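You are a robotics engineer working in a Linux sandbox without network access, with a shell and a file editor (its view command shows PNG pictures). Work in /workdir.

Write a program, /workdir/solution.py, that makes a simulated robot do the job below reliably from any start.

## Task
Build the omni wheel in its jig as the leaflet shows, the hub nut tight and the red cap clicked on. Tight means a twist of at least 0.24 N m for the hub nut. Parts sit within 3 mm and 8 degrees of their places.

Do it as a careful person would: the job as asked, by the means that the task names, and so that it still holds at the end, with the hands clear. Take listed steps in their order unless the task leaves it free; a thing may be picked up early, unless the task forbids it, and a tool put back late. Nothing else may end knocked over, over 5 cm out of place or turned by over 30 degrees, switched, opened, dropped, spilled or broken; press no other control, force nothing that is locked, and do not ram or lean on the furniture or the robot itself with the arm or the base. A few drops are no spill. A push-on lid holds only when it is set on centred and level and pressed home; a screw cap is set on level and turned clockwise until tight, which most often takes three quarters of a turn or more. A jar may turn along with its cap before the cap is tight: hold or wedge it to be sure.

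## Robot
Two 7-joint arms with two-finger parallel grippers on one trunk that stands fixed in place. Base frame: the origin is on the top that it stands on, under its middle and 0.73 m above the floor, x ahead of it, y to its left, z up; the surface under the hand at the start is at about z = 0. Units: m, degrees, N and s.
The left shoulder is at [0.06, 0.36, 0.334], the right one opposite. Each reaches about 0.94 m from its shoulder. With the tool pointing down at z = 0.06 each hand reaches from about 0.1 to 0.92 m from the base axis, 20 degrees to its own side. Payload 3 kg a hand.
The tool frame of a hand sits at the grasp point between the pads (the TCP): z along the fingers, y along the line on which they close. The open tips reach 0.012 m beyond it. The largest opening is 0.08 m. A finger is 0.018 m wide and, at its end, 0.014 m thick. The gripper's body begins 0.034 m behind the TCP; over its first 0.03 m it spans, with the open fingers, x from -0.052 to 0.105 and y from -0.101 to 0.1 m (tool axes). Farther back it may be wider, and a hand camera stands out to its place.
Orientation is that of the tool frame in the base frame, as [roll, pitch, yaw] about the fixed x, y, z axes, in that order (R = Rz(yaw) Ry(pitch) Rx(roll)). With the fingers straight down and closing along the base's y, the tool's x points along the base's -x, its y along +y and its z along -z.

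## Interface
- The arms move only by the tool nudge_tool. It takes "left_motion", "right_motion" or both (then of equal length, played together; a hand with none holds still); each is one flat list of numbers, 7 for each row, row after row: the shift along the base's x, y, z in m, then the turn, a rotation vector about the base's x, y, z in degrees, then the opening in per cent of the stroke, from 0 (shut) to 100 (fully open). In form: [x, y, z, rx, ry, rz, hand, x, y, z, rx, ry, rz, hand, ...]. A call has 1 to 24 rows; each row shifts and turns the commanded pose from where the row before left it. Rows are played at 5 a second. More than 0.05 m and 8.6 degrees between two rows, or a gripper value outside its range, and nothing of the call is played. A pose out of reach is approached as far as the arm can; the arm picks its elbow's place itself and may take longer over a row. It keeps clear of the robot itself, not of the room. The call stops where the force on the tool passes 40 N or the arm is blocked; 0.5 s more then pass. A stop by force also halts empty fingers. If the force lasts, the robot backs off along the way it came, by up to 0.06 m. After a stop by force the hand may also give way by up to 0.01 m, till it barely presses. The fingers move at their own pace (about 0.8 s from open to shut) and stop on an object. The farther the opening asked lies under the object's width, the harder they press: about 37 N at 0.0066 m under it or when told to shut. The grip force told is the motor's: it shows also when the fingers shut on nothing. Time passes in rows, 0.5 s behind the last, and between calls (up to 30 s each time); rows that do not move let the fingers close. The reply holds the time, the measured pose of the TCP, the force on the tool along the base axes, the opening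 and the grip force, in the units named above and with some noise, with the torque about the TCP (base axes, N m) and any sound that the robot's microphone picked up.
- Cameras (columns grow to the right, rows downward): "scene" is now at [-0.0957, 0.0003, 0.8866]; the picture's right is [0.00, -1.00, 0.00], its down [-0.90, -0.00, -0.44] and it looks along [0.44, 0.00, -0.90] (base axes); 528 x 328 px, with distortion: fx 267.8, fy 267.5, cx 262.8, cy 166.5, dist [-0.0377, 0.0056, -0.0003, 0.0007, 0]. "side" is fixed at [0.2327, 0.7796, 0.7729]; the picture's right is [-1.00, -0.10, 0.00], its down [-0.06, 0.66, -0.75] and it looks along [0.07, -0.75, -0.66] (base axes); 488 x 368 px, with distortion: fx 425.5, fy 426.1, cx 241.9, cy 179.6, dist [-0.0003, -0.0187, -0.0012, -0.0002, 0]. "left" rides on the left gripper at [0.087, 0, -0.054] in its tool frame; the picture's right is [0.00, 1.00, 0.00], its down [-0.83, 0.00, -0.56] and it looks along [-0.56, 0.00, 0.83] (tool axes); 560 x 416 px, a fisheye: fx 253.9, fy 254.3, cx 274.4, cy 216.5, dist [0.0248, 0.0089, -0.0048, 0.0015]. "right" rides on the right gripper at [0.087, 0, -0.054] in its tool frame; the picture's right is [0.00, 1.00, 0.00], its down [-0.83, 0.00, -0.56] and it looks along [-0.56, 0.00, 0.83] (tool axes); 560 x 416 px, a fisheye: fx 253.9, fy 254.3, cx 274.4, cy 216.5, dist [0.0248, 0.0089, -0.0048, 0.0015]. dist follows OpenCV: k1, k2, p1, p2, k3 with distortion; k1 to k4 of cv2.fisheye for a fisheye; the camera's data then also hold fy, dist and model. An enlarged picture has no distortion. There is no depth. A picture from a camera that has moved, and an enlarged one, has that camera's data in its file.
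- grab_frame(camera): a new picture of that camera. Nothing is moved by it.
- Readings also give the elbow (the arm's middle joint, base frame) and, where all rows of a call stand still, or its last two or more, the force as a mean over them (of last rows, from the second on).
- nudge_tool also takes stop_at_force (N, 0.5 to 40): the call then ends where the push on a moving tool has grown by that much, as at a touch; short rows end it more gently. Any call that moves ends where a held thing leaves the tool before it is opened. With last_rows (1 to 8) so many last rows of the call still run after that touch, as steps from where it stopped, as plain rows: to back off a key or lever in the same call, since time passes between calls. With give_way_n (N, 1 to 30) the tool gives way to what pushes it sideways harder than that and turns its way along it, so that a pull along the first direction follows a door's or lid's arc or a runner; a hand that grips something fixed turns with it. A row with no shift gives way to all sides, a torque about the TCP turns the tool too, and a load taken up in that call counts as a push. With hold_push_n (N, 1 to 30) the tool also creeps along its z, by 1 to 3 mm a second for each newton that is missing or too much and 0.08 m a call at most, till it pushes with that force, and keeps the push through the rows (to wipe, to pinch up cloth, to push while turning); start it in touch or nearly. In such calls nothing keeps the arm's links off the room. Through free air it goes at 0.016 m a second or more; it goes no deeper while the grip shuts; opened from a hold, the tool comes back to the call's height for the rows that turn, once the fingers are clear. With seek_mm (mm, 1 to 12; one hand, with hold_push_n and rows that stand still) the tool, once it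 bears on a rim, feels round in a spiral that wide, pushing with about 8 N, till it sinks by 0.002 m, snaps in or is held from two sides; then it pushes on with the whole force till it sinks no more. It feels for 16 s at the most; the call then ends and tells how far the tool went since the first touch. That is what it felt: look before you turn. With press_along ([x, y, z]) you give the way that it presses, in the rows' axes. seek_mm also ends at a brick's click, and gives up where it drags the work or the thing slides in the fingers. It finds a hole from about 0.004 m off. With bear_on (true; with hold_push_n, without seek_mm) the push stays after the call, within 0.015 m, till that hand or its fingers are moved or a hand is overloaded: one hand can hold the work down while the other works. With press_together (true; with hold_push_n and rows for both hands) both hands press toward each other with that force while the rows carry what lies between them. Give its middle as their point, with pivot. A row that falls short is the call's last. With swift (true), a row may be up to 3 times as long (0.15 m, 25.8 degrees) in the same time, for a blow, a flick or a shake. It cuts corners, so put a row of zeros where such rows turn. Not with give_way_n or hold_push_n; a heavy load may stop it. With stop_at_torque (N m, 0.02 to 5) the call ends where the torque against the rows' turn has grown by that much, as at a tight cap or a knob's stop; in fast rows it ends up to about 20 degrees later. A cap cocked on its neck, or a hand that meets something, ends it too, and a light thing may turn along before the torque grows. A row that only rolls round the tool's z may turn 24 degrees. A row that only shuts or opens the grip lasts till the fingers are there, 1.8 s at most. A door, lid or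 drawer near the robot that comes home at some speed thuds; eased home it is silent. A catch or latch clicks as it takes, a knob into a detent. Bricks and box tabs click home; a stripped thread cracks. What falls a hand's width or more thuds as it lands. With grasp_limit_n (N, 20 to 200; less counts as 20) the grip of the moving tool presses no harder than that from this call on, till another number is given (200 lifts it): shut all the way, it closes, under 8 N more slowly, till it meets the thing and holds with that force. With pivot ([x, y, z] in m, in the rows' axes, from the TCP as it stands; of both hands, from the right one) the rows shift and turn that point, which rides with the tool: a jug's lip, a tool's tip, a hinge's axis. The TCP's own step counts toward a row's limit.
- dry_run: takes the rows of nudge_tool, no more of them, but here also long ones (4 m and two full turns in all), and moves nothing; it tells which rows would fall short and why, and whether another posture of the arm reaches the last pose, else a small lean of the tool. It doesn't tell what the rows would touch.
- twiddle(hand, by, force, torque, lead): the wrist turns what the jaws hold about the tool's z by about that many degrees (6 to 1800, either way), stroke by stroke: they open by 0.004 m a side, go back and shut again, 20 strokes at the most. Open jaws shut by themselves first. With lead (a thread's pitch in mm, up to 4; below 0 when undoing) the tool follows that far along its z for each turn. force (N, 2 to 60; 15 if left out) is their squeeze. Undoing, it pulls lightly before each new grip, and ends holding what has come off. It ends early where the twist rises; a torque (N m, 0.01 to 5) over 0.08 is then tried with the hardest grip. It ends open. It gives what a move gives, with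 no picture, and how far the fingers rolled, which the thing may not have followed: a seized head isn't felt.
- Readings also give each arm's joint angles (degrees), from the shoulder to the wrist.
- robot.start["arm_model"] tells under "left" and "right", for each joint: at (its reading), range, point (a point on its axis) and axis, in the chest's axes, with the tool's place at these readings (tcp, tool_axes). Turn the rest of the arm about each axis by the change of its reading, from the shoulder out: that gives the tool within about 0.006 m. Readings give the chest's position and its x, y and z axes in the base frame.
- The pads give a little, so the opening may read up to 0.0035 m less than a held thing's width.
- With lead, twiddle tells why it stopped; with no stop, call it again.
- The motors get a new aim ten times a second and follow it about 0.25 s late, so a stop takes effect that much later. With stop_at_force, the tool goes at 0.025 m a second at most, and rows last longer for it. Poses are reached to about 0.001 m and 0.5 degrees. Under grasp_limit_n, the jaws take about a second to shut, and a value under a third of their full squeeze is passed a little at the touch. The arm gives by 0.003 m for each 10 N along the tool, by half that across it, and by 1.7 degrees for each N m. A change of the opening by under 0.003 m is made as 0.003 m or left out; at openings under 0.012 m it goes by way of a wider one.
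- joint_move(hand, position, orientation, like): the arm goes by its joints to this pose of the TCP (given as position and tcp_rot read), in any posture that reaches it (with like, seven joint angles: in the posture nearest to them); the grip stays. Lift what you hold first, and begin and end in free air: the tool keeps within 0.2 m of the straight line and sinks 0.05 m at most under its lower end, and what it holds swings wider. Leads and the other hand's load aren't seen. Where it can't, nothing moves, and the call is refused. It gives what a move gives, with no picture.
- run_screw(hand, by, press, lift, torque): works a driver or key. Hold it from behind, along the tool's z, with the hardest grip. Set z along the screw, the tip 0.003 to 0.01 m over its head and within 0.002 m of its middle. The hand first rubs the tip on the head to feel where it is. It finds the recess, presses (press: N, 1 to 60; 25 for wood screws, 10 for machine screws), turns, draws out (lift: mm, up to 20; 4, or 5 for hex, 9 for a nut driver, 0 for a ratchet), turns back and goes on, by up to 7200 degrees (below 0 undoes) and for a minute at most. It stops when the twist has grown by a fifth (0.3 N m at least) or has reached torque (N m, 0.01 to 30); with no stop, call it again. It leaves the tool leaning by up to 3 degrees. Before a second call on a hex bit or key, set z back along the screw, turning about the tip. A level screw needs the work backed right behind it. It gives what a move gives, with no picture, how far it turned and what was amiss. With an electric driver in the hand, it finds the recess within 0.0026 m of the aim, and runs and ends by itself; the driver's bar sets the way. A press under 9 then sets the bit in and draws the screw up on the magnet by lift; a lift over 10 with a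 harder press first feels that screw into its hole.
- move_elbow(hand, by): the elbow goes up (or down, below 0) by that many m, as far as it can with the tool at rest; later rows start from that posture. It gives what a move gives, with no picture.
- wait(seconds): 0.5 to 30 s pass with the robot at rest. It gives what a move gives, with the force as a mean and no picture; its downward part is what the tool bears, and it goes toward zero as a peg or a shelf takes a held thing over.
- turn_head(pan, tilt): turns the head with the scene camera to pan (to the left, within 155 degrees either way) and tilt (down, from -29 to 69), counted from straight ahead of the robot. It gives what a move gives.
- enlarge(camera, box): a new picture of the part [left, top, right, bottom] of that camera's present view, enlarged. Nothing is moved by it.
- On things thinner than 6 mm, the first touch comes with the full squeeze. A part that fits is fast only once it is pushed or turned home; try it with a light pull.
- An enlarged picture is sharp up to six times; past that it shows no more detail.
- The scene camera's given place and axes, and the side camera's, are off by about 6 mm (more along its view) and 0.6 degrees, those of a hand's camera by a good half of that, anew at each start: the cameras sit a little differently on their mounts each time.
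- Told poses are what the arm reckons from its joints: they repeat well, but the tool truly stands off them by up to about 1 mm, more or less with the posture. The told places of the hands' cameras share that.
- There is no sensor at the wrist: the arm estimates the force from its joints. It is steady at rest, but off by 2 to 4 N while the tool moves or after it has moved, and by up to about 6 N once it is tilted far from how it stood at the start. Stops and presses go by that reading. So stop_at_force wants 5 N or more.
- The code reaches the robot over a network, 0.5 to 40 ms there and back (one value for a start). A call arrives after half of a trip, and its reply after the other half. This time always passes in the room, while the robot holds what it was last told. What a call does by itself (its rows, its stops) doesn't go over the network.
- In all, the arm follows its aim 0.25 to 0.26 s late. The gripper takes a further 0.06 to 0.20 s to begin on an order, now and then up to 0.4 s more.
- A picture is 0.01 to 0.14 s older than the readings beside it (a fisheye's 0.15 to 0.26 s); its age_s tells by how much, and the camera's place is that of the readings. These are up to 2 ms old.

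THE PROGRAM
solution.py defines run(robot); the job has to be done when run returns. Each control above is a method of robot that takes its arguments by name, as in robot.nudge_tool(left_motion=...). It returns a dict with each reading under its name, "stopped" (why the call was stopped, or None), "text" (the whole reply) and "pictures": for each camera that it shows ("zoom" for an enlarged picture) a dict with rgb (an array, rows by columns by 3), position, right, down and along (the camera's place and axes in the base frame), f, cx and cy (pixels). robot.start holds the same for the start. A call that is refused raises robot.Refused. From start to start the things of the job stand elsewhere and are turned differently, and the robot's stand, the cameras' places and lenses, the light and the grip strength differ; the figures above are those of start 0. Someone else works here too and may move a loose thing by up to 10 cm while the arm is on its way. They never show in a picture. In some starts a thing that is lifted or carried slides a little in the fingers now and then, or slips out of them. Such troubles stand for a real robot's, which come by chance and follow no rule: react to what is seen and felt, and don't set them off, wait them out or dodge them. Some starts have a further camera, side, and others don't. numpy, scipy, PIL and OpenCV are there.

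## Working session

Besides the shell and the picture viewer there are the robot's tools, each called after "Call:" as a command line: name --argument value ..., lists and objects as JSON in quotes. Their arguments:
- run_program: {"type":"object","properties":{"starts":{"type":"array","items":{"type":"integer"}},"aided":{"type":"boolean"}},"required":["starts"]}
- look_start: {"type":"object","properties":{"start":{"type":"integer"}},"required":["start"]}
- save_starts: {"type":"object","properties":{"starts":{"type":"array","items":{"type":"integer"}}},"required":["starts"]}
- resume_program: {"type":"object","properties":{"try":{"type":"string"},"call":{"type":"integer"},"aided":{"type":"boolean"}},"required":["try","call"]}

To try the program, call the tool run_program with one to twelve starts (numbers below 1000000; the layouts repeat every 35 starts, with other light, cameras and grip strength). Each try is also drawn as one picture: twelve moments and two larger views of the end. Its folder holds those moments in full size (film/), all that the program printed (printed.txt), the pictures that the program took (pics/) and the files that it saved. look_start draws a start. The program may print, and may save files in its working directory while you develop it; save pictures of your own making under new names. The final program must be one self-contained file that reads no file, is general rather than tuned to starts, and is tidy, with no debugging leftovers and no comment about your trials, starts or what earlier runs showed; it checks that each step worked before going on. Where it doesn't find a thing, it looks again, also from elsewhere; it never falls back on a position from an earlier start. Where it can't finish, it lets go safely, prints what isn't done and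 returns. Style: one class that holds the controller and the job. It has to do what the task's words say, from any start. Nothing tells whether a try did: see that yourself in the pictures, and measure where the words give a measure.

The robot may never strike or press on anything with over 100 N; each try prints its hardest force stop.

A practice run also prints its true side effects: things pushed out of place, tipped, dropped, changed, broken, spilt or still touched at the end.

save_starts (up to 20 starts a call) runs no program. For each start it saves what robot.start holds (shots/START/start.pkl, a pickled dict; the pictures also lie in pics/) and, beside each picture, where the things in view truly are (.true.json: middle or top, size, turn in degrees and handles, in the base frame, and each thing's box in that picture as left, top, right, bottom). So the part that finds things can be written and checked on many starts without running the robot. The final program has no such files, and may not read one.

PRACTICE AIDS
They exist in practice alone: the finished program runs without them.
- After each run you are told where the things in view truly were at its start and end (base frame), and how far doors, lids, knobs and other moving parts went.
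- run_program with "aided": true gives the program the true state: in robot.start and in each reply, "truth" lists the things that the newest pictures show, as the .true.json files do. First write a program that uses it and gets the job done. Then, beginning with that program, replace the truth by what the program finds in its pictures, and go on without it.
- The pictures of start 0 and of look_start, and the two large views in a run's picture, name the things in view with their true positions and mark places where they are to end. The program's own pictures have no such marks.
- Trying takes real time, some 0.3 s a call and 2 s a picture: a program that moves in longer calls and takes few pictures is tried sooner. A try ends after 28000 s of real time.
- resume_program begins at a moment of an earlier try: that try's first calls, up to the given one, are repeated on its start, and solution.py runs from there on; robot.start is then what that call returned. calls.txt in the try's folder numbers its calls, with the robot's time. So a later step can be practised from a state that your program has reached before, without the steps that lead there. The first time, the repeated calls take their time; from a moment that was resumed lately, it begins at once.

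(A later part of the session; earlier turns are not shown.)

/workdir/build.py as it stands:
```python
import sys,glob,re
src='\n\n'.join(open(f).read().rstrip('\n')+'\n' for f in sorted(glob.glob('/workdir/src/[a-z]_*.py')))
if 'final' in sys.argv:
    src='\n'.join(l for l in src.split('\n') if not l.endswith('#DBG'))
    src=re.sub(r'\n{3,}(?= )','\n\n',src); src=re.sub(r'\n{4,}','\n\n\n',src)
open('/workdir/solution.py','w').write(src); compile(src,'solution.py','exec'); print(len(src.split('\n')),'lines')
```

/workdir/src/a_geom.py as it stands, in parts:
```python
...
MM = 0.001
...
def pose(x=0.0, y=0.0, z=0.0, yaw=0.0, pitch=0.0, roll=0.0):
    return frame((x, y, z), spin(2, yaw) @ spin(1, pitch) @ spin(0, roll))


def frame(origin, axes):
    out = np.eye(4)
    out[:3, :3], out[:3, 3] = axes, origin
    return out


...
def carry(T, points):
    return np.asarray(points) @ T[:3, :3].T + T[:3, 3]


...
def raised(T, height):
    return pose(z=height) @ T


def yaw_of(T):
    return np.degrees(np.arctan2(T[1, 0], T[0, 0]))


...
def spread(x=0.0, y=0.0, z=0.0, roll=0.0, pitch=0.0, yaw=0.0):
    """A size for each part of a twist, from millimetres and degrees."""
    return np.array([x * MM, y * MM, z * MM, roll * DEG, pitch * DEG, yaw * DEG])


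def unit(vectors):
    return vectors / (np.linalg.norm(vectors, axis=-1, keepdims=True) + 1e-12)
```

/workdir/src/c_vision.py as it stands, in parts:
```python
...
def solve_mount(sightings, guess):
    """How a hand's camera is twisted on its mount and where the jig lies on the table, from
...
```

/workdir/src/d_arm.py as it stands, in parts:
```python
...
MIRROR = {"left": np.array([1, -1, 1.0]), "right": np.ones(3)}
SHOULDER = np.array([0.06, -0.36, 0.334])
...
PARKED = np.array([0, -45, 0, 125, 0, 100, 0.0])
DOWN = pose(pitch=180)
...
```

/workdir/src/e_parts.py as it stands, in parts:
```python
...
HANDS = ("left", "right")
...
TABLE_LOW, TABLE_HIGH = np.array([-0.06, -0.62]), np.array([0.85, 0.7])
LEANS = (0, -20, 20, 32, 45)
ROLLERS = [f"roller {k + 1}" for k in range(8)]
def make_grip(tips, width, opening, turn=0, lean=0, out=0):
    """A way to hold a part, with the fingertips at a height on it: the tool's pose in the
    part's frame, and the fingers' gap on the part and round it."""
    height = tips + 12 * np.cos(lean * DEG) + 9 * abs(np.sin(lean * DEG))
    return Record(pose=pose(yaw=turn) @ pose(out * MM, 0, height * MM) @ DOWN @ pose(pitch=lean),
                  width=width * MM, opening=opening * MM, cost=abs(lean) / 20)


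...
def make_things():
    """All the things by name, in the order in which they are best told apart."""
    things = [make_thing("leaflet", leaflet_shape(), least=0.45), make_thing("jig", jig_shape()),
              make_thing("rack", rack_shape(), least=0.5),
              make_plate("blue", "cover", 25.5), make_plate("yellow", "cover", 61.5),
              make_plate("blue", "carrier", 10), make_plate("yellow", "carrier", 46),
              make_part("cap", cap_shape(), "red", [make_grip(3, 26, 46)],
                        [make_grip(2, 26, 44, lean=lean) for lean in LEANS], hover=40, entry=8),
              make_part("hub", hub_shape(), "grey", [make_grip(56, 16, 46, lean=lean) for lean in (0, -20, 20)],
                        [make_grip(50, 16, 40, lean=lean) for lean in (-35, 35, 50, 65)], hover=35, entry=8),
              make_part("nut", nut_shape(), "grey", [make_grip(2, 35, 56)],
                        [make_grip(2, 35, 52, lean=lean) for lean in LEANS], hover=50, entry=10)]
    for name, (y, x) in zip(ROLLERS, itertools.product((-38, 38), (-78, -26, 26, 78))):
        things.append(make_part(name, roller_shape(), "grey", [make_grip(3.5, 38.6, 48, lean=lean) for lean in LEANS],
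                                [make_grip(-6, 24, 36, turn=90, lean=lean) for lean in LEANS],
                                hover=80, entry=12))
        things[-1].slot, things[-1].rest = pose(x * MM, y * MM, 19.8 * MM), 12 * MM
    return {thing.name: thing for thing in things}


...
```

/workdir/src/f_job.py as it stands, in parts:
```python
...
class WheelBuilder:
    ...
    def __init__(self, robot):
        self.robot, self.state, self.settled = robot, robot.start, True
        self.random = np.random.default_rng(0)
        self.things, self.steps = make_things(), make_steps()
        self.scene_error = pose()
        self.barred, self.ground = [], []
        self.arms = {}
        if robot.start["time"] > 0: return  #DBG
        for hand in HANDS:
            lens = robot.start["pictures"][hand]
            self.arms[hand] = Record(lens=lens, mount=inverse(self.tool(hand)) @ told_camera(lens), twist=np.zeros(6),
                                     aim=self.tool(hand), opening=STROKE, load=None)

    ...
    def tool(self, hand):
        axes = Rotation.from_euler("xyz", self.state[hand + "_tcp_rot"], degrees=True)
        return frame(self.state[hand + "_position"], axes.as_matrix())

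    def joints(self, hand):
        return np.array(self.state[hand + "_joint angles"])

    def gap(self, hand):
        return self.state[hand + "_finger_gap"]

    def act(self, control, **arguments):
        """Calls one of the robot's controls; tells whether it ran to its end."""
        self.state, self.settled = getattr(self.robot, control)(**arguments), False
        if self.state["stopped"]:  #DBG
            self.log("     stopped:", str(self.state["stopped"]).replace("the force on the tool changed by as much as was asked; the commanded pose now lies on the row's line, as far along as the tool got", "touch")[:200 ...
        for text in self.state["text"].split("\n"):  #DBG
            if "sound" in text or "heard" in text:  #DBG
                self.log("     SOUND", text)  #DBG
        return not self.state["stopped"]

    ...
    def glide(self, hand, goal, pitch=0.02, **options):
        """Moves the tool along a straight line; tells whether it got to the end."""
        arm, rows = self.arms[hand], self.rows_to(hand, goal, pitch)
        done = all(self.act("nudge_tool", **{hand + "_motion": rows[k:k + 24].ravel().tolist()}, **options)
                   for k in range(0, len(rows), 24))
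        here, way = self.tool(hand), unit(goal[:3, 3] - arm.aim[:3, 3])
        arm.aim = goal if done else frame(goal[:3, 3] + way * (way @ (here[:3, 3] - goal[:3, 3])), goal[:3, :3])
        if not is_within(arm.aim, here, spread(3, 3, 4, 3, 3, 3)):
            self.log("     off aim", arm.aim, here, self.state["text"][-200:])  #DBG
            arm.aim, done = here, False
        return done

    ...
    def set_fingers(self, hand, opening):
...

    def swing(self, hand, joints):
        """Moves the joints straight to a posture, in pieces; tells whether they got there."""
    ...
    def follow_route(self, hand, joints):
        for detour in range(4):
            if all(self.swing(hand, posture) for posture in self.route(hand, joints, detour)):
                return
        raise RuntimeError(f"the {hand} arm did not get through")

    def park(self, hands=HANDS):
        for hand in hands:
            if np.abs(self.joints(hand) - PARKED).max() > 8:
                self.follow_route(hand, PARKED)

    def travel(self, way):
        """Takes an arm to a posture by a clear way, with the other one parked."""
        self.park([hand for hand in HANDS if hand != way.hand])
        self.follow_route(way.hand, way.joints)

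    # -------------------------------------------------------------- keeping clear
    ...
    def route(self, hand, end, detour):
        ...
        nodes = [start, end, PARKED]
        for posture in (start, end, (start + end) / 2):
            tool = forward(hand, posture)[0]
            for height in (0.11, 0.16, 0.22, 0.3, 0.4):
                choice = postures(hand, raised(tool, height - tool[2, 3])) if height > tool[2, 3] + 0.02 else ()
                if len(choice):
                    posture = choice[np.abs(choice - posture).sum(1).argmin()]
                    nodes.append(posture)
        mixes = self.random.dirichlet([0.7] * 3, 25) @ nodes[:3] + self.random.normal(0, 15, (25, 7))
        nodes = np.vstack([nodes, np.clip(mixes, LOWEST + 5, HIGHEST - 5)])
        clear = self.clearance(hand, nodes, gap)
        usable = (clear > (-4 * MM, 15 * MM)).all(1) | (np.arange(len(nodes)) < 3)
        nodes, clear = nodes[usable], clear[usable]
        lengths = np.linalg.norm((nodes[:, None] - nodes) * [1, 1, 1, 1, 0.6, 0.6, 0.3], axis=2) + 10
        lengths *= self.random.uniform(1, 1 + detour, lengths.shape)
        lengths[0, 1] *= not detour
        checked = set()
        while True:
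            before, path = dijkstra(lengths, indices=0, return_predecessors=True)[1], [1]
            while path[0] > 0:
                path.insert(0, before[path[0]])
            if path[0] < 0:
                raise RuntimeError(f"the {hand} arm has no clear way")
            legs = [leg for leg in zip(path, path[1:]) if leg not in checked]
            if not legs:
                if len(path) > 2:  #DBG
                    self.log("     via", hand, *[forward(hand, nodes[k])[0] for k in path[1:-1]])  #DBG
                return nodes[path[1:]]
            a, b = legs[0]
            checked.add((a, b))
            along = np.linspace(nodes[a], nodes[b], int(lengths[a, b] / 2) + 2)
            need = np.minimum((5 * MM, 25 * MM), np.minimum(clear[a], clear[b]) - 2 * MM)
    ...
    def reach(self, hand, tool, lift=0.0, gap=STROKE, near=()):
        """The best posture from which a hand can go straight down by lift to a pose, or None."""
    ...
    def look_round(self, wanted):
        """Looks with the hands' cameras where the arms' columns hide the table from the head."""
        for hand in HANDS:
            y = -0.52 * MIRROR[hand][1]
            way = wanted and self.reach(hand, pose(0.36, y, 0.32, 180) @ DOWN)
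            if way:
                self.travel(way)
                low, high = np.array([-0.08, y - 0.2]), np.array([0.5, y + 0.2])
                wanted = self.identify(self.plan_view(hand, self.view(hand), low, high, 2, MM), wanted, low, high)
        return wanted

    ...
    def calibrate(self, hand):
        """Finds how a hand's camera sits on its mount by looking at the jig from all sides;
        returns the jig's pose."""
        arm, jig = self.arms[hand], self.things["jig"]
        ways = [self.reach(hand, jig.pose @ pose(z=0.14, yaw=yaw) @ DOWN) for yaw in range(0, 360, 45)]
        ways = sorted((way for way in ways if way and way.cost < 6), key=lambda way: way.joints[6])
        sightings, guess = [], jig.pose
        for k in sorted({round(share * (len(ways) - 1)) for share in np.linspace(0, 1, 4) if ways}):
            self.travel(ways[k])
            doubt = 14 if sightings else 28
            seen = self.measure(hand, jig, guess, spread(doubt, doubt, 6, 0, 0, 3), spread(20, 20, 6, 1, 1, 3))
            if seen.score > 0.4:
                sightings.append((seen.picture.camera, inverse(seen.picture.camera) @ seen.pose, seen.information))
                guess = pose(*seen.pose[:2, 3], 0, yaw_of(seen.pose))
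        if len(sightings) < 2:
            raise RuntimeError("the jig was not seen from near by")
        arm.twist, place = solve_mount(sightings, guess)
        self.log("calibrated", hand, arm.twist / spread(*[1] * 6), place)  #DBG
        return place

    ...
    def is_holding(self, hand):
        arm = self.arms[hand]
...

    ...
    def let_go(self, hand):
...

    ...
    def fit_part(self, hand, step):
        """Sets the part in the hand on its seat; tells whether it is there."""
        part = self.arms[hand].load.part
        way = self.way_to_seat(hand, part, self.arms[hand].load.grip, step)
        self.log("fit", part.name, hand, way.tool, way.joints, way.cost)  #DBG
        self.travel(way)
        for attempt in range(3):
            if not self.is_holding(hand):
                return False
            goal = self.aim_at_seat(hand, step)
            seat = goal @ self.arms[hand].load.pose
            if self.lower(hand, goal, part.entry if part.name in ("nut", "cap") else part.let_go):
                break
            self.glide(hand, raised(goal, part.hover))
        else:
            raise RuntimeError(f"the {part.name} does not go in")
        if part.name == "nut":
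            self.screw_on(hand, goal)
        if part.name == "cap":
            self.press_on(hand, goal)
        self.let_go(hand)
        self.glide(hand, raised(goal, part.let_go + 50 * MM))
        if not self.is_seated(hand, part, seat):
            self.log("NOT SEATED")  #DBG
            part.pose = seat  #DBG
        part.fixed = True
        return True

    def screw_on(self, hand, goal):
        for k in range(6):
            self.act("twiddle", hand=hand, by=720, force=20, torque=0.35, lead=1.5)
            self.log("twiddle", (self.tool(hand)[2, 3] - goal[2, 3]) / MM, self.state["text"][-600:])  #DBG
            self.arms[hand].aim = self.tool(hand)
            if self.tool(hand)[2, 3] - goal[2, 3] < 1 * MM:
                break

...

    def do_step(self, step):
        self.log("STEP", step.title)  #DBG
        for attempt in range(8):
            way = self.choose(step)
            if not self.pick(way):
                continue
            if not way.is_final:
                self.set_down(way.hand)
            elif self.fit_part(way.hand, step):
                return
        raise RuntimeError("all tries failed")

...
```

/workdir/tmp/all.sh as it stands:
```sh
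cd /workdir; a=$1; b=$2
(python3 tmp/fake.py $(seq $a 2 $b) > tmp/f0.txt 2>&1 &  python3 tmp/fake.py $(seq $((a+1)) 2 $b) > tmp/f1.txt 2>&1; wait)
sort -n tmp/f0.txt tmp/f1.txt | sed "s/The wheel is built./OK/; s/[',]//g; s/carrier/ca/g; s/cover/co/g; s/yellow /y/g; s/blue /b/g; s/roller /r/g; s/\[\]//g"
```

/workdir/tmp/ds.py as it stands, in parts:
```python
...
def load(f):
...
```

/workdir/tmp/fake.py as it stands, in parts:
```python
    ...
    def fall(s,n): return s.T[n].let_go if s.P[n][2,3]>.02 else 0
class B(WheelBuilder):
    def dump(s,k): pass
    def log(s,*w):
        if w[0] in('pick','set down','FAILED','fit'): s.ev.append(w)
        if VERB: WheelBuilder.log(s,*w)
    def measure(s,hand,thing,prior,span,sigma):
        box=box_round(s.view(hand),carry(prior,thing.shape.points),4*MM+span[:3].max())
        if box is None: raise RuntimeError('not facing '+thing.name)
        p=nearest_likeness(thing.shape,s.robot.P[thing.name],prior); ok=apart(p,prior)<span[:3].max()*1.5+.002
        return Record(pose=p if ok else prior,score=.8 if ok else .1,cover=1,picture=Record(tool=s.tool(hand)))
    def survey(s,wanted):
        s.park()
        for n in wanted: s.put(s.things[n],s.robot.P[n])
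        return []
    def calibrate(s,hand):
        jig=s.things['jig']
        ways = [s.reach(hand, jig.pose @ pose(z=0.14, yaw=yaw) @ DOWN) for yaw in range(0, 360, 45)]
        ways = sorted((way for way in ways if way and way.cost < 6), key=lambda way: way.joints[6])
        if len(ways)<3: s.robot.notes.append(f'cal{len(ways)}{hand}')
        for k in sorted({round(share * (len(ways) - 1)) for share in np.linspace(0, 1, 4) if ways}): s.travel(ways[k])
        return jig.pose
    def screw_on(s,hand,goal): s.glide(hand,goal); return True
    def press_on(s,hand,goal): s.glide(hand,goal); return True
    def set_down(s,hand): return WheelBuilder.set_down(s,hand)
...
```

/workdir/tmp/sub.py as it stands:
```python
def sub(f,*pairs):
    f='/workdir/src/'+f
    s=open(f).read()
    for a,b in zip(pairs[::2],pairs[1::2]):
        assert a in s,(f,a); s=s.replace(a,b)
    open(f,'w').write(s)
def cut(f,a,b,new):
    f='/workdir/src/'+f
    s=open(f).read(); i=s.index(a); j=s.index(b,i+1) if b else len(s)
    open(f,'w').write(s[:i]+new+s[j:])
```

```bash
cd /workdir && python3 - <<'E'
exec(open('tmp/sub.py').read())
sub('e_parts.py',
'LEANS = (0, -20, 20, 32, 45)','LEANS = (0, -20, 20, 32, 45, 56)\nTIGHT, TIGHT_ENOUGH = 0.38, 0.3  # N m: the twist to give the nut, and the least to make do with',
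'[make_grip(2, 35, 52, lean=lean) for lean in LEANS], hover=50, entry=10','[make_grip(2, 35, 52, lean=lean) for lean in LEANS]\n                        + [make_grip(14, 16, 34, lean=lean) for lean in (56, 64)], hover=50, entry=10',
'[make_grip(2, 26, 44, lean=lean) for lean in LEANS]','[make_grip(2 + max(lean - 45, 0) / 3, 26, 44, lean=lean) for lean in LEANS]')
sub('f_job.py',
'''        here, way = self.tool(hand), unit(goal[:3, 3] - arm.aim[:3, 3])
''','''        here, way = self.tool(hand), unit(goal[:3, 3] - arm.aim[:3, 3])
        give = 0.4 * abs(self.state[hand + "_force"][2]) * done
''',
'spread(3, 3, 4, 3, 3, 3)','spread(3, 3, 4 + give, 3, 3, 3)',
'''        self.state, self.settled = getattr(self.robot, control)(**arguments), False
''','''        self.state, self.settled = getattr(self.robot, control)(**arguments), False
        self.clicks += any(sound in str(self.state.get("heard")) for sound in ("snap", "click"))
''',
'self.barred, self.ground = [], []','self.barred, self.ground, self.clicks = [], [], 0',
'self.log("     SOUND", text)','self.log("     SOUND", text, self.state.get("heard"))',
'''        for detour in range(4):
            if all(self.swing(hand, posture) for posture in self.route(hand, joints, detour)):
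                return
        raise RuntimeError(f"the {hand} arm did not get through")
''','''        """Takes an arm to a posture by a clear way; tells whether it got there."""
        for detour in range(6):
            route = self.route(hand, joints, detour)
            if len(route) and all(self.swing(hand, posture) for posture in route):
                return True
        self.log("     NO WAY", hand, self.joints(hand), joints)  #DBG
        return False
''',
'''            if np.abs(self.joints(hand) - PARKED).max() > 8:
                self.follow_route(hand, PARKED)
''','''            if np.abs(self.joints(hand) - PARKED).max() > 8 and not self.follow_route(hand, PARKED):
                raise RuntimeError(f"the {hand} arm cannot get out of the way")
''',
'''        """Takes an arm to a posture by a clear way, with the other one parked."""
        self.park([hand for hand in HANDS if hand != way.hand])
        self.follow_route(way.hand, way.joints)
''','''        """Takes a hand to the start of a way, with the other one parked; tells whether it got there."""
        self.park([hand for hand in HANDS if hand != way.hand])
        arrived = self.follow_route(way.hand, way.joints)
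        if not arrived:
            self.barred.append((way.hand, way.tool))
        return arrived
''',
'''        mixes = self.random.dirichlet([0.7] * 3, 25) @ nodes[:3] + self.random.normal(0, 15, (25, 7))
''','''        count = 25 * (1 + detour)
        mixes = self.random.dirichlet([0.7] * 3, count) @ nodes[:3] + self.random.normal(0, 15, (count, 7))
''',
'''                raise RuntimeError(f"the {hand} arm has no clear way")
''','''                return []
''',
'''            if way:
                self.travel(way)
                low, high''','''            if way and self.travel(way):
                low, high''',
'''        ways = [self.reach(hand, jig.pose @ pose(z=0.14, yaw=yaw) @ DOWN) for yaw in range(0, 360, 45)]
        ways = sorted((way for way in ways if way and way.cost < 6), key=lambda way: way.joints[6])
''','''        away = unit((jig.pose[:3, 3] - SHOULDER * MIRROR[hand])[:2])
        for shift in (0, 0.04, 0.08):
            over = pose(*(jig.pose[:2, 3] + shift * away), 0.14, yaw_of(jig.pose))
            ways = [self.reach(hand, over @ pose(yaw=yaw) @ DOWN) for yaw in range(0, 360, 45)]
            ways = sorted((way for way in ways if way and way.cost < 6), key=lambda way: way.joints[6])
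            if len(ways) >= 4:
                break
''',
'''            self.travel(ways[k])
            doubt''','''            if not self.travel(ways[k]):
                continue
            doubt''',
'''        self.travel(way)
        self.set_fingers(hand, grip.opening)
''','''        if not self.travel(way):
            return False
        self.set_fingers(hand, grip.opening)
''',
'''        self.travel(way)
        if self.is_holding(hand):
''','''        if not self.travel(way):
            return self.set_down(hand)
        if self.is_holding(hand):
''',
'''        self.log("fit", part.name, hand, way.tool, way.joints, way.cost)  #DBG
        self.travel(way)
''','''        self.log("fit", part.name, hand, way.tool, way.joints, way.cost)  #DBG
        if not self.travel(way):
            self.set_down(hand)
            return False
''',
'''        if part.name == "nut":
            self.screw_on(hand, goal)
        if part.name == "cap":
            self.press_on(hand, goal)
        self.let_go(hand)
''','''        if part.name == "nut":
            self.screw_on(hand, goal)
        elif part.name == "cap":
            self.press_on(hand, goal)
        else:
            self.let_go(hand)
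''')
cut('f_job.py','    def screw_on(self, hand, goal):','    def do_step','''    def twist_felt(self, hand):
        self.act("wait", seconds=0.5)
        return self.state[hand + "_ft_torque"][2]

    def tighten(self, hand, tool):
        """Turns the nut on with a hard grip, a little at a time; returns the highest twist that it bore."""
        opening, twists = self.arms[hand].opening, []
        self.glide(hand, tool @ pose(yaw=-40))
        idle = np.mean([self.twist_felt(hand) for _ in range(3)])
        self.set_fingers(hand, 0)
        while len(twists) < 30 and max(twists, default=0) < TIGHT:
            self.glide(hand, self.arms[hand].aim @ pose(yaw=3))
            quick = self.state[hand + "_ft_torque"][2] - idle  #DBG
            twists.append(self.twist_felt(hand) - idle)
            self.log("      twist %.2f %.2f" % (quick, twists[-1]), yaw_of(self.tool(hand)) - yaw_of(self.arms[hand].aim), self.gap(hand) / MM)  #DBG
        self.set_fingers(hand, opening)
        self.glide(hand, tool)
        return max(twists)

    def screw_on(self, hand, goal):
        """Runs the nut down the stud, watching how far it has come, and tightens it."""
        arm = self.arms[hand]
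        nut, seat = arm.load.part, goal @ arm.load.pose
        self.glide(hand, raised(goal, nut.entry - 4 * MM), MM, stop_at_force=5)
        height = self.tool(hand)[2, 3] - goal[2, 3]
        self.log("   touch at", height / MM, np.array(self.state[hand + "_force"]))  #DBG
        arm.opening, arm.load = arm.load.grip.opening, None
        for _ in range(8):
            runs_freely = self.act("twiddle", hand=hand, by=720, force=20, torque=0.1, lead=1.5)
            arm.aim = self.tool(hand)
            self.log("   twiddle", arm.aim, self.state["fingers rolled"], self.state["strokes"])  #DBG
            seen = self.measure(hand, nut, raised(seat, max(height - 2 * MM, 0)), spread(2, 2, 4), spread(2, 2, 4, 1, 1))
            if seen.score < 0.4:
                return
            height = seen.pose[2, 3] - seat[2, 3]
            self.glide(hand, raised(goal, height))
            if not runs_freely and height < 1.5 * MM:
                twist = self.tighten(hand, goal)
                if twist > TIGHT_ENOUGH:
                    print(f"The nut bears a twist of {twist:.2f} N m.")
                    return
        raise RuntimeError("the nut does not come tight")

    def press_on(self, hand, goal):
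        """Presses the cap home: in the grip, and then with the shut fingers if it has not clicked."""
        cap, clicks = self.arms[hand].load.part, self.clicks
        top = carry(goal @ self.arms[hand].load.pose, [0, 0, cap.shape.points[:, 2].max()])
        self.glide(hand, raised(goal, -3 * MM), MM, stop_at_force=5)  #DBG
        self.log("   touch at", (self.tool(hand)[2, 3] - goal[2, 3]) / MM, np.array(self.state[hand + "_force"]))  #DBG
        self.glide(hand, raised(goal, -10 * MM), MM)
        self.log("   press", (self.tool(hand)[2, 3] - goal[2, 3]) / MM, np.array(self.state[hand + "_force"]))  #DBG
        self.glide(hand, goal)
        self.let_go(hand)
        if self.clicks == clicks:
            on_top = frame(top + (0, 0, 12 * MM), goal[:3, :3])
            self.glide(hand, raised(on_top, 15 * MM))
            self.set_fingers(hand, 0)
            self.glide(hand, raised(on_top, -11 * MM), MM)
            self.log("   press again", (self.tool(hand)[2, 3] - on_top[2, 3]) / MM, np.array(self.state[hand + "_force"]))  #DBG
            self.glide(hand, raised(on_top, 15 * MM))
            self.set_fingers(hand, cap.grips[0].opening)

''')
s=open('tmp/fake.py').read()
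a=s.index("    def calibrate(s,hand):"); b=s.index("    def screw_on")
s=s[:a]+s[b:]
s=s.replace("s.glide(hand,goal); return True","s.glide(hand,goal); s.let_go(hand); return True").replace("picture=Record(tool=s.tool(hand)))","information=None,picture=Record(tool=s.tool(hand),camera=pose()))").replace("class B(WheelBuilder):","def solve_mount(S,g): return np.zeros(6),g\nclass B(WheelBuilder):")
open('tmp/fake.py','w').write(s)
E
python3 tmp/fake.py 6 34 12; bash tmp/all.sh 35 69 | cut -c1-260
```

```text
6 376s cpu19 The wheel is built.  [('p', 'hub', 'l', 3.9), ('p', 'nut', 'r', 9.6), ('s', 'nut', '', 1.8)] []
34 364s cpu15 The wheel is built.  [('p', 'roller 4', 'r', 8.0)] []
12 443s cpu22 The wheel is built.  [('p', 'blue carrier', 'l', 8.5), ('s', 'blue carrier', '', 2.5), ('p', 'yellow carrier', 'l', 5.5), ('s', 'yellow carrier', '', 0.1), ('p', 'yellow carrier', 'l', 5.1), ('s', 'yellow carrier', '', 3.6), ('p', 'roller 3', 'l', 5.6), ('p', 'yellow cover', 'l', 5.3), ('s', 'yellow cover', '', 3.6)] []
35 357s cpu16 OK [hub->[ 0.19 -0.33] cap->[ 0.48 -0.3 ] bca->[0.08 0.11]] [(p hub l 8.5) (s hub  0.5) (p bca r 3.7) (p r1 r 3.9) (p r4 l 5.9)] 
36 354s cpu18 OK [cap->[ 0.37 -0.23] nut->[ 0.02 -0.15] bca->[0.06 0.08]] [(p bca r 5.3) (p yca r 6.8) (s yca  0.5) (p nut l 4.4)] 
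37 345s cpu15 OK [nut->[0.63 0.06] yca->[ 0.07 -0.15] bca->[ 0.24 -0.29]]  
38 361s cpu16 OK [nut->[ 0.15 -0.15] bca->[ 0.12 -0.02] yca->[0.19 0.27]] [(p hub r 3.6) (p r3 l 5.1) (p r4 l 6.8) (s r4  0.5)] 
39 381s cpu15 OK [yco->[0.32 0.19] bca->[0.2  0.05] yco->[0.4  0.16]] [(p hub l 8.1) (s hub  1.1) (p yca r 6.7) (f yca r 6.1) (p r4 l 4.1) (p r8 r 3.8) (p r3 l 5.1) (p cap r 5.3) (f cap r 4.9)] 
40 332s cpu17 OK [bca->[0.22 0.14] bco->[0.37 0.22] bco->[0.42 0.26]] [(p r1 l 5.2)] 
41 381s cpu20 OK [yca->[0.21 0.3 ] yco->[0.4  0.26] bca->[ 0.22 -0.  ]] [(p hub l 3.9) (p nut r 9.6) (s nut  1.8)] 
42 347s cpu16 OK [hub->[ 0.46 -0.46] bco->[0.17 0.15] bco->[0.22 0.2 ]]  
43 340s cpu16 OK [bca->[0.24 0.11] yca->[0.08 0.1 ] yco->[0.27 0.26]] [(p r4 r 4.9) (p cap r 3.8)] 
44 344s cpu17 OK [yca->[0.22 0.57] hub->[ 0.49 -0.23] yco->[0.41 0.47]] [(p yca l 4.9) (p r1 l 4.3)] 
45 344s cpu17 OK [yco->[0.37 0.31] yca->[0.22 0.32] bco->[0.41 0.15]] [(p yca r 3.7) (p r4 r 6.0)] 
46 392s cpu22 OK [bca->[0.17 0.14] yco->[0.3  0.52] bco->[0.19 0.26]] [(p bco r 3.8) (p yca l 7.8) (s yca  0.6) (p yco l 6.0) (p nut l 4.1) (p cap r 7.0) (s cap  0.4)] 
47 470s cpu26 OK [hub->[0.4  0.17] bco->[0.39 0.45] cap->[0.43 0.03]] [(p bca l 8.5) (s bca  1.2) (p bco r 6.8) (s bco  1.5) (p yca l 5.5) (s yca  0.1) (p yca l 5.1) (s yca  3.6) (p r3 l 5.6) (p yco l 5.3) (s yco  3.6)] 
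48 355s cpu17 OK [hub->[ 0.35 -0.54] cap->[ 0.5  -0.56] yco->[0.47 0.16]]  
49 368s cpu14 OK [hub->[0.64 0.1 ] cap->[0.79 0.02] nut->[ 0.61 -0.24]] [(p yca l 3.6) (p cap r 6.4) (s cap  0.5)] 
50 330s cpu17 OK [bco->[0.43 0.17] bco->[0.36 0.15] yca->[0.28 0.25]]  
51 326s cpu17 Stopped: no hand reaches the part. Not done: cap. [cap->[ 0.46 -0.11] yco->[0.63 0.25] cap->[ 0.51 -0.04]] [(p r3 l 6.0)] 
52 374s cpu19 OK [yco->[0.3  0.43] yca->[0.21 0.35] bco->[0.42 0.32]] [(p hub l 8.4) (s hub  1.2) (p yca r 7.6) (s yca  0.5) (p yco l 4.2)] 
53 347s cpu18 OK [bco->[0.3  0.18] hub->[ 0.39 -0.25] bco->[0.29 0.24]] [(p yca r 5.5)] 
54 375s cpu21 OK [cap->[ 0.23 -0.42] nut->[ 0.4  -0.32] yca->[0.26 0.27]] [(p r4 l 7.1) (s r4  1.3) (p cap l 6.9) (s cap  0.4)] 
55 352s cpu18 OK [yco->[0.42 0.44] bco->[0.34 0.33] cap->[ 0.54 -0.26]] [(p yca r 7.3) (s yca  0.5)] 
56 374s cpu18 OK [cap->[ 0.45 -0.12] bco->[0.33 0.24] nut->[ 0.34 -0.18]] [(p yca r 6.9) (s yca  0.7) (p r4 l 6.9) (s r4  1.4)] 
57 390s cpu24 OK [hub->[ 0.48 -0.4 ] bco->[0.34 0.12] bca->[ 0.09 -0.1 ]] [(p bca l 3.6) (p nut r 8.4) (s nut  1.1) (p cap l 6.8) (s cap  0.6)] 
58 338s cpu17 OK [bca->[0.32 0.37] cap->[ 0.56 -0.13] yco->[0.43 0.49]] [(p yca l 4.5)] 
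59 368s cpu18 OK [bco->[0.35 0.21] yca->[0.2  0.22] bco->[0.36 0.16]] [(p r6 l 4.2) (p r3 l 7.0) (s r3  0.4) (p r4 l 7.0) (s r4  0.5)] 
60 363s cpu19 OK [nut->[0.37 0.13] cap->[ 0.33 -0.33] bca->[0.03 0.1 ]] [(p hub l 4.3) (p bca r 6.9) (p yca r 5.9)] 
61 347s cpu18 OK [cap->[ 0.42 -0.23] cap->[ 0.4 -0.3] bco->[0.44 0.34]] [(p yco l 3.8)] 
62 366s cpu16 OK [bca->[0.23 0.15] yca->[0.32 0.26] yco->[0.52 0.24]]  
63 369s cpu20 OK [bca->[0.19 0.12] bca->[0.13 0.12] yca->[0.15 0.49]] [(p yca l 7.8) (s yca  0.6)] 
64 362s cpu19 OK [bca->[0.11 0.09] yco->[0.34 0.43] yco->[0.42 0.42]] [(p r7 r 3.7) (p yca r 7.0) (s yca  0.7) (p r4 l 6.1)] [jump25@[ 0.33 -0.3   0.08]]
65 363s cpu18 OK [nut->[0.19 0.23] hub->[ 0.42 -0.05] yca->[0.26 0.52]] [(p bca r 3.6) (p yca l 4.9) (p r4 l 5.1)] 
66 372s cpu18 OK [yco->[ 0.11 -0.07] yco->[0.11 0.01] bca->[ 0.26 -0.15]] [(p yca l 6.9) (s yca  0.6) (p yco r 6.7) (s yco  0.2)] 
67 377s cpu21 OK [bco->[0.16 0.19] cap->[ 0.25 -0.19] hub->[ 0.11 -0.16]] [(p hub l 3.5) (p yca l 6.4) (s yca  0.7) (p yco l 4.7) (f yco l 4.7) (p cap r 4.0)] 
68 337s cpu17 OK [bca->[ 0.1  -0.04] bca->[0.13 0.01] nut->[0.44 0.14]]  
69 357s cpu17 OK [hub->[ 0.44 -0.  ] yca->[0.28 0.28] bco->[0.49 0.23]] [(p r4 r 9.0)] 
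```

```bash
cd /workdir && python3 build.py
```

```text
1453 lines
```

Call:
run_program --starts '[6,34,12,24]'

```text
start 6: the program ran to its end; ended at 628 s after 535 calls; force stops 0; side effects: omni nut is still touched; picture: runs/018_start6/film.png
truly, at the start (base frame, m): wheel hub middle [0.112, -0.231, 0.046], turned -14.0 degrees; roller carrier middle [0.233, 0.09, 0.008], turned 83.0 degrees; wheel roller middle [0.297, -0.215, 0.02], turned -91.0 degrees; wheel roller middle [0.296, -0.267, 0.02], turned -91.0 degrees; wheel roller middle [0.295, -0.319, 0.02], turned -91.0 degrees; wheel roller middle [0.293, -0.371, 0.02], turned -91.0 degrees; carrier cover middle [0.387, 0.03, 0.01], turned -89.0 degrees; roller carrier middle [0.259, 0.241, 0.008], turned 87.0 degrees; wheel roller middle [0.373, -0.217, 0.02], turned -91.0 degrees; wheel roller middle [0.372, -0.269, 0.02], turned -91.0 degrees; wheel roller middle [0.371, -0.321, 0.02], turned -91.0 degrees; wheel roller middle [0.369, -0.373, 0.02], turned -91.0 degrees; carrier cover middle [0.457, 0.3, 0.01], turned 12.0 degrees; hub nut middle [0.186, -0.349, 0.011], turned -88.0 degrees; hub cap middle [0.438, -0.412, 0.007], turned -4.0 degrees; wheel leaflet middle [0.578, -0.111, 0.133], turned -90.0 degrees
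truly, at the end (base frame, m): wheel hub middle [0.33, -0.1, 0.054], turned 0.0 degrees; roller carrier middle [0.331, -0.1, 0.026], turned 90.0 degrees; wheel roller middle [0.36, -0.13, 0.067], turned -46.0 degrees; wheel roller middle [0.331, -0.142, 0.031], turned -90.0 degrees; wheel roller middle [0.36, -0.071, 0.067], turned -135.0 degrees; wheel roller middle [0.3, -0.071, 0.067], turned -45.0 degrees; carrier cover middle [0.331, -0.1, 0.044], turned -91.0 degrees; roller carrier middle [0.33, -0.1, 0.062], turned 45.0 degrees; wheel roller middle [0.331, -0.058, 0.031], turned -90.0 degrees; wheel roller middle [0.289, -0.1, 0.031], turned -180.0 degrees; wheel roller middle [0.372, -0.1, 0.031], turned 0.0 degrees; wheel roller middle [0.3, -0.129, 0.067], turned -136.0 degrees; carrier cover middle [0.33, -0.1, 0.08], turned -45.0 degrees; hub nut middle [0.329, -0.107, 0.146], turned 31.0 degrees; hub cap middle [0.438, -0.412, 0.007], turned -4.0 degrees; roller holder middle [0.334, -0.293, 0.01], turned -91.0 degrees
truly, parts that move: second left window handle turns from 0 (shut) to 90 (open) degrees: 0 at the start, 0 to 0 on the way, 0 at the end
Stopped: the nut does not go in. Not done: nut, cap.

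start 34: the program ran to its end; ended at 509 s after 425 calls; force stops 0; side effects: none; picture: runs/018_start34/film.png
truly, at the start (base frame, m): wheel hub middle [0.45, 0.069, 0.046], turned 96.0 degrees; roller carrier middle [0.118, 0.143, 0.008], turned 94.0 degrees; wheel roller middle [0.211, -0.13, 0.02], turned -113.0 degrees; wheel roller middle [0.191, -0.178, 0.02], turned -113.0 degrees; wheel roller middle [0.17, -0.226, 0.02], turned -113.0 degrees; wheel roller middle [0.15, -0.274, 0.02], turned -113.0 degrees; carrier cover middle [0.402, 0.226, 0.01], turned -88.0 degrees; roller carrier middle [0.244, 0.354, 0.008], turned 124.0 degrees; wheel roller middle [0.281, -0.16, 0.02], turned -113.0 degrees; wheel roller middle [0.261, -0.208, 0.02], turned -113.0 degrees; wheel roller middle [0.24, -0.256, 0.02], turned -113.0 degrees; wheel roller middle [0.22, -0.303, 0.02], turned -113.0 degrees; carrier cover middle [0.413, 0.38, 0.01], turned -28.0 degrees; hub nut middle [0.209, 0.106, 0.011], turned 8.0 degrees; hub cap middle [0.357, -0.315, 0.007], turned 83.0 degrees; wheel leaflet middle [0.606, -0.04, 0.133], turned -91.0 degrees
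truly, at the end (base frame, m): wheel hub middle [0.33, 0.0, 0.054], turned 90.0 degrees; roller carrier middle [0.33, 0.0, 0.026], turned 89.0 degrees; wheel roller middle [0.331, 0.042, 0.031], turned -91.0 degrees; wheel roller middle [0.372, -0.001, 0.031], turned -1.0 degrees; wheel roller middle [0.302, -0.03, 0.067], turned -135.0 degrees; wheel roller middle [0.15, -0.274, 0.02], turned -113.0 degrees; carrier cover middle [0.331, 0.0, 0.044], turned -90.0 degrees; roller carrier middle [0.33, 0.0, 0.062], turned 45.0 degrees; wheel roller middle [0.289, 0.0, 0.031], turned 179.0 degrees; wheel roller middle [0.33, -0.042, 0.031], turned -91.0 degrees; wheel roller middle [0.301, 0.029, 0.067], turned -45.0 degrees; wheel roller middle [0.361, -0.03, 0.067], turned 135.0 degrees; carrier cover middle [0.413, 0.38, 0.01], turned -28.0 degrees; hub nut middle [0.209, 0.106, 0.011], turned 8.0 degrees; hub cap middle [0.357, -0.315, 0.007], turned 83.0 degrees; wheel leaflet middle [0.606, -0.04, 0.133], turned -91.0 degrees
Stopped: no hand reaches the part. Not done: roller 4 of the yellow carrier, yellow cover, nut, cap.

start 12: the program ran to its end; ended at 914 s after 626 calls; force stops 0; side effects: none; picture: runs/018_start12/film.png
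truly, at the start (base frame, m): wheel hub middle [0.395, 0.244, 0.046], turned -155.0 degrees; roller carrier middle [0.024, 0.497, 0.008], turned 66.0 degrees; wheel roller middle [0.122, 0.107, 0.02], turned -79.0 degrees; wheel roller middle [0.132, 0.056, 0.02], turned -79.0 degrees; wheel roller middle [0.142, 0.005, 0.02], turned -79.0 degrees; wheel roller middle [0.153, -0.046, 0.02], turned -79.0 degrees; carrier cover middle [0.314, 0.395, 0.01], turned -169.0 degrees; roller carrier middle [0.28, 0.569, 0.008], turned 87.0 degrees; wheel roller middle [0.197, 0.122, 0.02], turned -79.0 degrees; wheel roller middle [0.207, 0.071, 0.02], turned -79.0 degrees; wheel roller middle [0.217, 0.02, 0.02], turned -79.0 degrees; wheel roller middle [0.227, -0.031, 0.02], turned -79.0 degrees; carrier cover middle [0.443, 0.587, 0.01], turned -14.0 degrees; hub nut middle [0.292, -0.139, 0.011], turned 43.0 degrees; hub cap middle [0.399, -0.055, 0.007], turned 21.0 degrees; wheel leaflet middle [0.557, 0.268, 0.133], turned -93.0 degrees
truly, at the end (base frame, m): wheel hub middle [0.28, 0.25, 0.054], turned 179.0 degrees; roller carrier middle [0.28, 0.25, 0.026], turned -90.0 degrees; wheel roller middle [0.309, 0.28, 0.066], turned -136.0 degrees; wheel roller middle [0.249, 0.221, 0.066], turned -136.0 degrees; wheel roller middle [0.309, 0.22, 0.066], turned -46.0 degrees; wheel roller middle [0.25, 0.28, 0.066], turned -46.0 degrees; carrier cover middle [0.28, 0.25, 0.044], turned 180.0 degrees; roller carrier middle [0.28, 0.25, 0.062], turned 44.0 degrees; wheel roller middle [0.28, 0.292, 0.031], turned -90.0 degrees; wheel roller middle [0.238, 0.25, 0.031], turned 0.0 degrees; wheel roller middle [0.279, 0.208, 0.031], turned 90.0 degrees; wheel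 roller middle [0.321, 0.25, 0.031], turned 180.0 degrees; carrier cover middle [0.28, 0.25, 0.08], turned -46.0 degrees; hub nut middle [0.28, 0.25, 0.1], turned 48.0 degrees; hub cap middle [0.28, 0.25, 0.11], turned 51.0 degrees
truly, parts that move: second right window handle turns from 0 (shut) to 90 (open) degrees: 0 at the start, 0 to 0 on the way, 0 at the end
The nut bears a twist of 0.38 N m.
The wheel is built.

start 24: the program ran to its end; ended at 168 s after 148 calls; force stops 0; side effects: omni hub is still touched; picture: runs/018_start24/film.png
truly, at the start (base frame, m): wheel hub middle [0.442, -0.131, 0.046], turned -2.0 degrees; roller carrier middle [0.159, 0.067, 0.008], turned 83.0 degrees; wheel roller middle [0.184, -0.188, 0.02], turned -80.0 degrees; wheel roller middle [0.193, -0.24, 0.02], turned -80.0 degrees; wheel roller middle [0.202, -0.291, 0.02], turned -80.0 degrees; wheel roller middle [0.211, -0.342, 0.02], turned -80.0 degrees; carrier cover middle [0.389, 0.169, 0.01], turned 128.0 degrees; roller carrier middle [0.147, 0.228, 0.008], turned -166.0 degrees; wheel roller middle [0.259, -0.175, 0.02], turned -80.0 degrees; wheel roller middle [0.268, -0.227, 0.02], turned -80.0 degrees; wheel roller middle [0.277, -0.278, 0.02], turned -80.0 degrees; wheel roller middle [0.285, -0.329, 0.02], turned -80.0 degrees; carrier cover middle [0.442, 0.328, 0.01], turned 138.0 degrees; hub nut middle [0.166, -0.054, 0.011], turned 133.0 degrees; hub cap middle [0.274, -0.1, 0.007], turned -129.0 degrees; wheel leaflet middle [0.615, -0.099, 0.133], turned -82.0 degrees
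truly, at the end (base frame, m): wheel hub middle [0.33, 0.0, 0.084], turned 0.0 degrees; roller carrier middle [0.159, 0.067, 0.008], turned 83.0 degrees; wheel roller middle [0.184, -0.188, 0.02], turned -80.0 degrees; wheel roller middle [0.193, -0.24, 0.02], turned -80.0 degrees; wheel roller middle [0.202, -0.291, 0.02], turned -80.0 degrees; wheel roller middle [0.211, -0.342, 0.02], turned -80.0 degrees; carrier cover middle [0.389, 0.169, 0.01], turned 128.0 degrees; roller carrier middle [0.147, 0.228, 0.008], turned -166.0 degrees; wheel roller middle [0.259, -0.175, 0.02], turned -80.0 degrees; wheel roller middle [0.268, -0.227, 0.02], turned -80.0 degrees; wheel roller middle [0.277, -0.278, 0.02], turned -80.0 degrees; wheel roller middle [0.285, -0.329, 0.02], turned -80.0 degrees; carrier cover middle [0.442, 0.328, 0.01], turned 138.0 degrees; hub nut middle [0.166, -0.054, 0.011], turned 133.0 degrees; hub cap middle [0.274, -0.1, 0.007], turned -129.0 degrees; roller holder middle [0.235, -0.259, 0.011], turned -80.0 degrees
Stopped: the hub does not go in. Not done: hub, blue carrier, roller 1 of the blue carrier, roller 2 of the blue carrier, roller 3 of the blue carrier, roller 4 of the blue carrier, blue cover, yellow carrier, roller 1 of the yellow carrier, roller 2 of the yellow carrier, roller 3 of the yellow carrier, roller 4 of the yellow carrier, yellow cover, nut, cap.
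```

```bash
cd /workdir; cat > tmp/sum.sh <<'E'
for d in "$@"; do echo "== $d"; grep -h "NOT SEATED\|LOST\|peck [2-9]\|FAILED\|NO WAY\|refused\|dry run\|off aim\|SOUND\|set down\|touch at\|press\|score 0\.[0-3]\|other posture\|stopped: [^s]\|stopped: stopped.*: [^t]" $d/log.txt | cut -c1-170; done
E
bash tmp/sum.sh runs/018*
```

```text
== runs/018_start12
 138.6 set down blue carrier (320.0 100.0 0.0 | 0.0 0.0 45.0) [59 25.2 -0 127.1 -22.8 69.9 -14.8] 1.26
 369.3 set down yellow carrier (340.0 500.0 0.0 | 0.0 0.0 0.0) [-29 5.6 0 162.7 -0 11.7 16] 0.14
 393.5 set down yellow carrier (300.0 400.0 0.0 | 0.0 0.0 0.0) [-42.4 17.9 34.9 146.7 150.5 -21 -116] 3.66
 593.8 set down yellow cover (300.0 400.0 0.0 | 0.0 0.0 45.0) [-34 18.6 33.5 145.2 151.4 -21.5 -155] 3.64
 603.3      refused left [-31.8 -6.4 9.5 150.8 28.1 18.2 -31.4] [-34 18.6 33.5 145.2 151.4 -21.5 -155] it found no way there; nothing moved
 681.5    touch at 9.68 [1.6 1.6 1.4]
 849.1      stopped: the twist at the wrist rose to the torque asked for
 900.4    touch at 5.82 [0.9 2.6 0.2]
 904.1      SOUND heard: snap snap
 904.1    press -0.08 [-0.4 -3.4 18.8]
== runs/018_start24
 117.4    peck 2 height 7.62 err [-0.1 0.5] [-1.2 -1.7 0.9]
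 119.4    peck 3 height 7.62 err [-0.1 -0.1] [-1.9 -0.8 0.6]
 121.4    peck 4 height 7.72 err [0.1 0.8] [-1.8 -2 1.3]
 123.5    peck 5 height 7.62 err [-0.4 -0.2] [-0.5 -1 -0.3]
 125.4    peck 6 height 7.72 err [0.5 0.1] [-0.8 -0.8 -1.8]
 127.2    peck 7 height 7.72 err [-0.1 0.6] [-0.7 -1.3 -1.1]
 136.9    peck 2 height 12.30 err [-0 0.1] [0.8 -0.3 -2.6]
 138.9    peck 3 height 11.10 err [0.1 -0.7] [-0.9 -0.3 -0.7]
 140.8    peck 4 height 11.00 err [0.4 -0.1] [-1.2 -3 -1.3]
 142.7    peck 5 height 11.00 err [-0.5 -0.2] [0.6 -1.8 0]
 144.5    peck 6 height 11.30 err [0.8 -0.2] [-0.3 -0.5 0.3]
 146.4    peck 7 height 12.90 err [-0.2 0.5] [-0.1 -2.5 -3]
 156.7    peck 2 height 11.83 err [-0.1 -0.1] [-1.3 -1.5 0]
 158.6    peck 3 height 11.73 err [-0 -0.3] [-0.9 -1.1 1.2]
 160.4    peck 4 height 11.93 err [0.9 -0] [-1.7 -2.9 1.3]
 162.3    peck 5 height 11.73 err [-0.7 -0.2] [-2.2 -0.9 3.2]
 164.2    peck 6 height 11.73 err [0.8 -0.2] [-3.2 -0.2 2.6]
 166.1    peck 7 height 11.83 err [-0 -0] [-2.1 -2.7 1.1]
 167.8 FAILED the hub does not go in
== runs/018_start34
  86.6 LOST hub (449.3 68.4 127.9 | 180.0 -0.1 -174.5)
 140.9    see blue carrier (123.4 156.5 0.3 | 0.0 -0.0 7.6) off [9.2 12.3 0.3 0 -0 3.7] score 0.16 cover 1.00
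 172.7 set down blue carrier (260.0 200.0 0.0 | 0.0 0.0 0.0) [43.1 16.9 -1.8 141.6 -2.4 66.5 -2] 0.23
 509.4 FAILED no hand reaches the part
== runs/018_start6
 468.0      other posture left [8.7 2.4 0 156.7 -0 20.9 -158.5] [20.9 2.5 -11.8 156.6 1.6 21 -159.5]
 496.3    peck 2 height 2.90 err [0.1 -0.3] [0 -0.7 0.1]
 498.2    peck 3 height 3.00 err [0 -0.3] [0.6 -1.1 0.6]
 500.4    peck 4 height 2.90 err [0.1 0.1] [1.7 -0.3 -0.1]
 502.6    peck 5 height 0.00 err [-0.7 -0.2] [0.1 -1.1 1.5]
 529.0 set down nut (180.0 -160.0 0.0 | 0.0 0.0 0.0) [60.2 12.5 15.2 152.8 -28.1 70.8 -5] 1.03
 565.4    see nut (330.5 -96.7 142.6 | 0.2 1.0 -74.9) off [-3.2 -0.1 2.1 0.1 0.8 0] score 0.34 cover 0.90
 573.7    peck 2 height 11.59 err [-0.3 0.2] [0.5 -0.8 0]
 575.9    peck 3 height 11.69 err [0.1 -1.4] [1 -0.4 1.1]
 578.0    peck 4 height 11.99 err [0.6 -0.1] [1.4 -0.5 0.5]
 580.2    peck 5 height 11.89 err [-0.9 -0.8] [0.7 0.3 1.8]
 582.0    peck 6 height 11.69 err [0.6 -0.8] [1.3 -0.3 1.4]
 584.1    peck 7 height 11.99 err [-0.3 0.8] [1.2 -1.5 0.1]
 586.8    see nut (331.2 -99.5 140.8 | 0.0 0.7 -74.8) off [-1.2 -0.1 1.1 -0.1 0.6 -0] score 0.35 cover 0.91
 595.0    peck 2 height 12.68 err [-0.4 0.1] [0.8 0.2 0.9]
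 597.1    peck 3 height 12.88 err [0.1 -1.3] [1.9 -0.1 1.3]
 599.2    peck 4 height 12.68 err [0.2 0.1] [0.6 -1.9 0.2]
 601.1    peck 5 height 12.68 err [-0.6 0.1] [0.8 -0.7 -0.1]
 603.0    peck 6 height 12.68 err [0.6 -0.4] [0.7 -0.4 1.7]
 605.1    peck 7 height 12.58 err [-0.2 1.5] [0.6 -0.2 1.4]
 607.7    see nut (330.0 -97.6 142.0 | 0.4 0.9 -74.8) off [-2.5 -0 1.7 0.1 1 -0] score 0.32 cover 0.95
 616.2    peck 2 height 13.81 err [0.1 -0.3] [1.4 0.3 1.1]
 618.3    peck 3 height 14.01 err [0.2 -0.7] [1.3 -0.3 1]
 620.4    peck 4 height 14.01 err [0.6 0.5] [0.1 -0.8 -0.7]
 622.2    peck 5 height 13.81 err [-1.1 -0.4] [1 -0.3 0]
 624.1    peck 6 height 13.91 err [1.2 -0.9] [0.6 -0.7 0.4]
 626.1    peck 7 height 14.11 err [-0.1 1] [1.5 -0.5 -0.2]
 627.8 FAILED the nut does not go in
```

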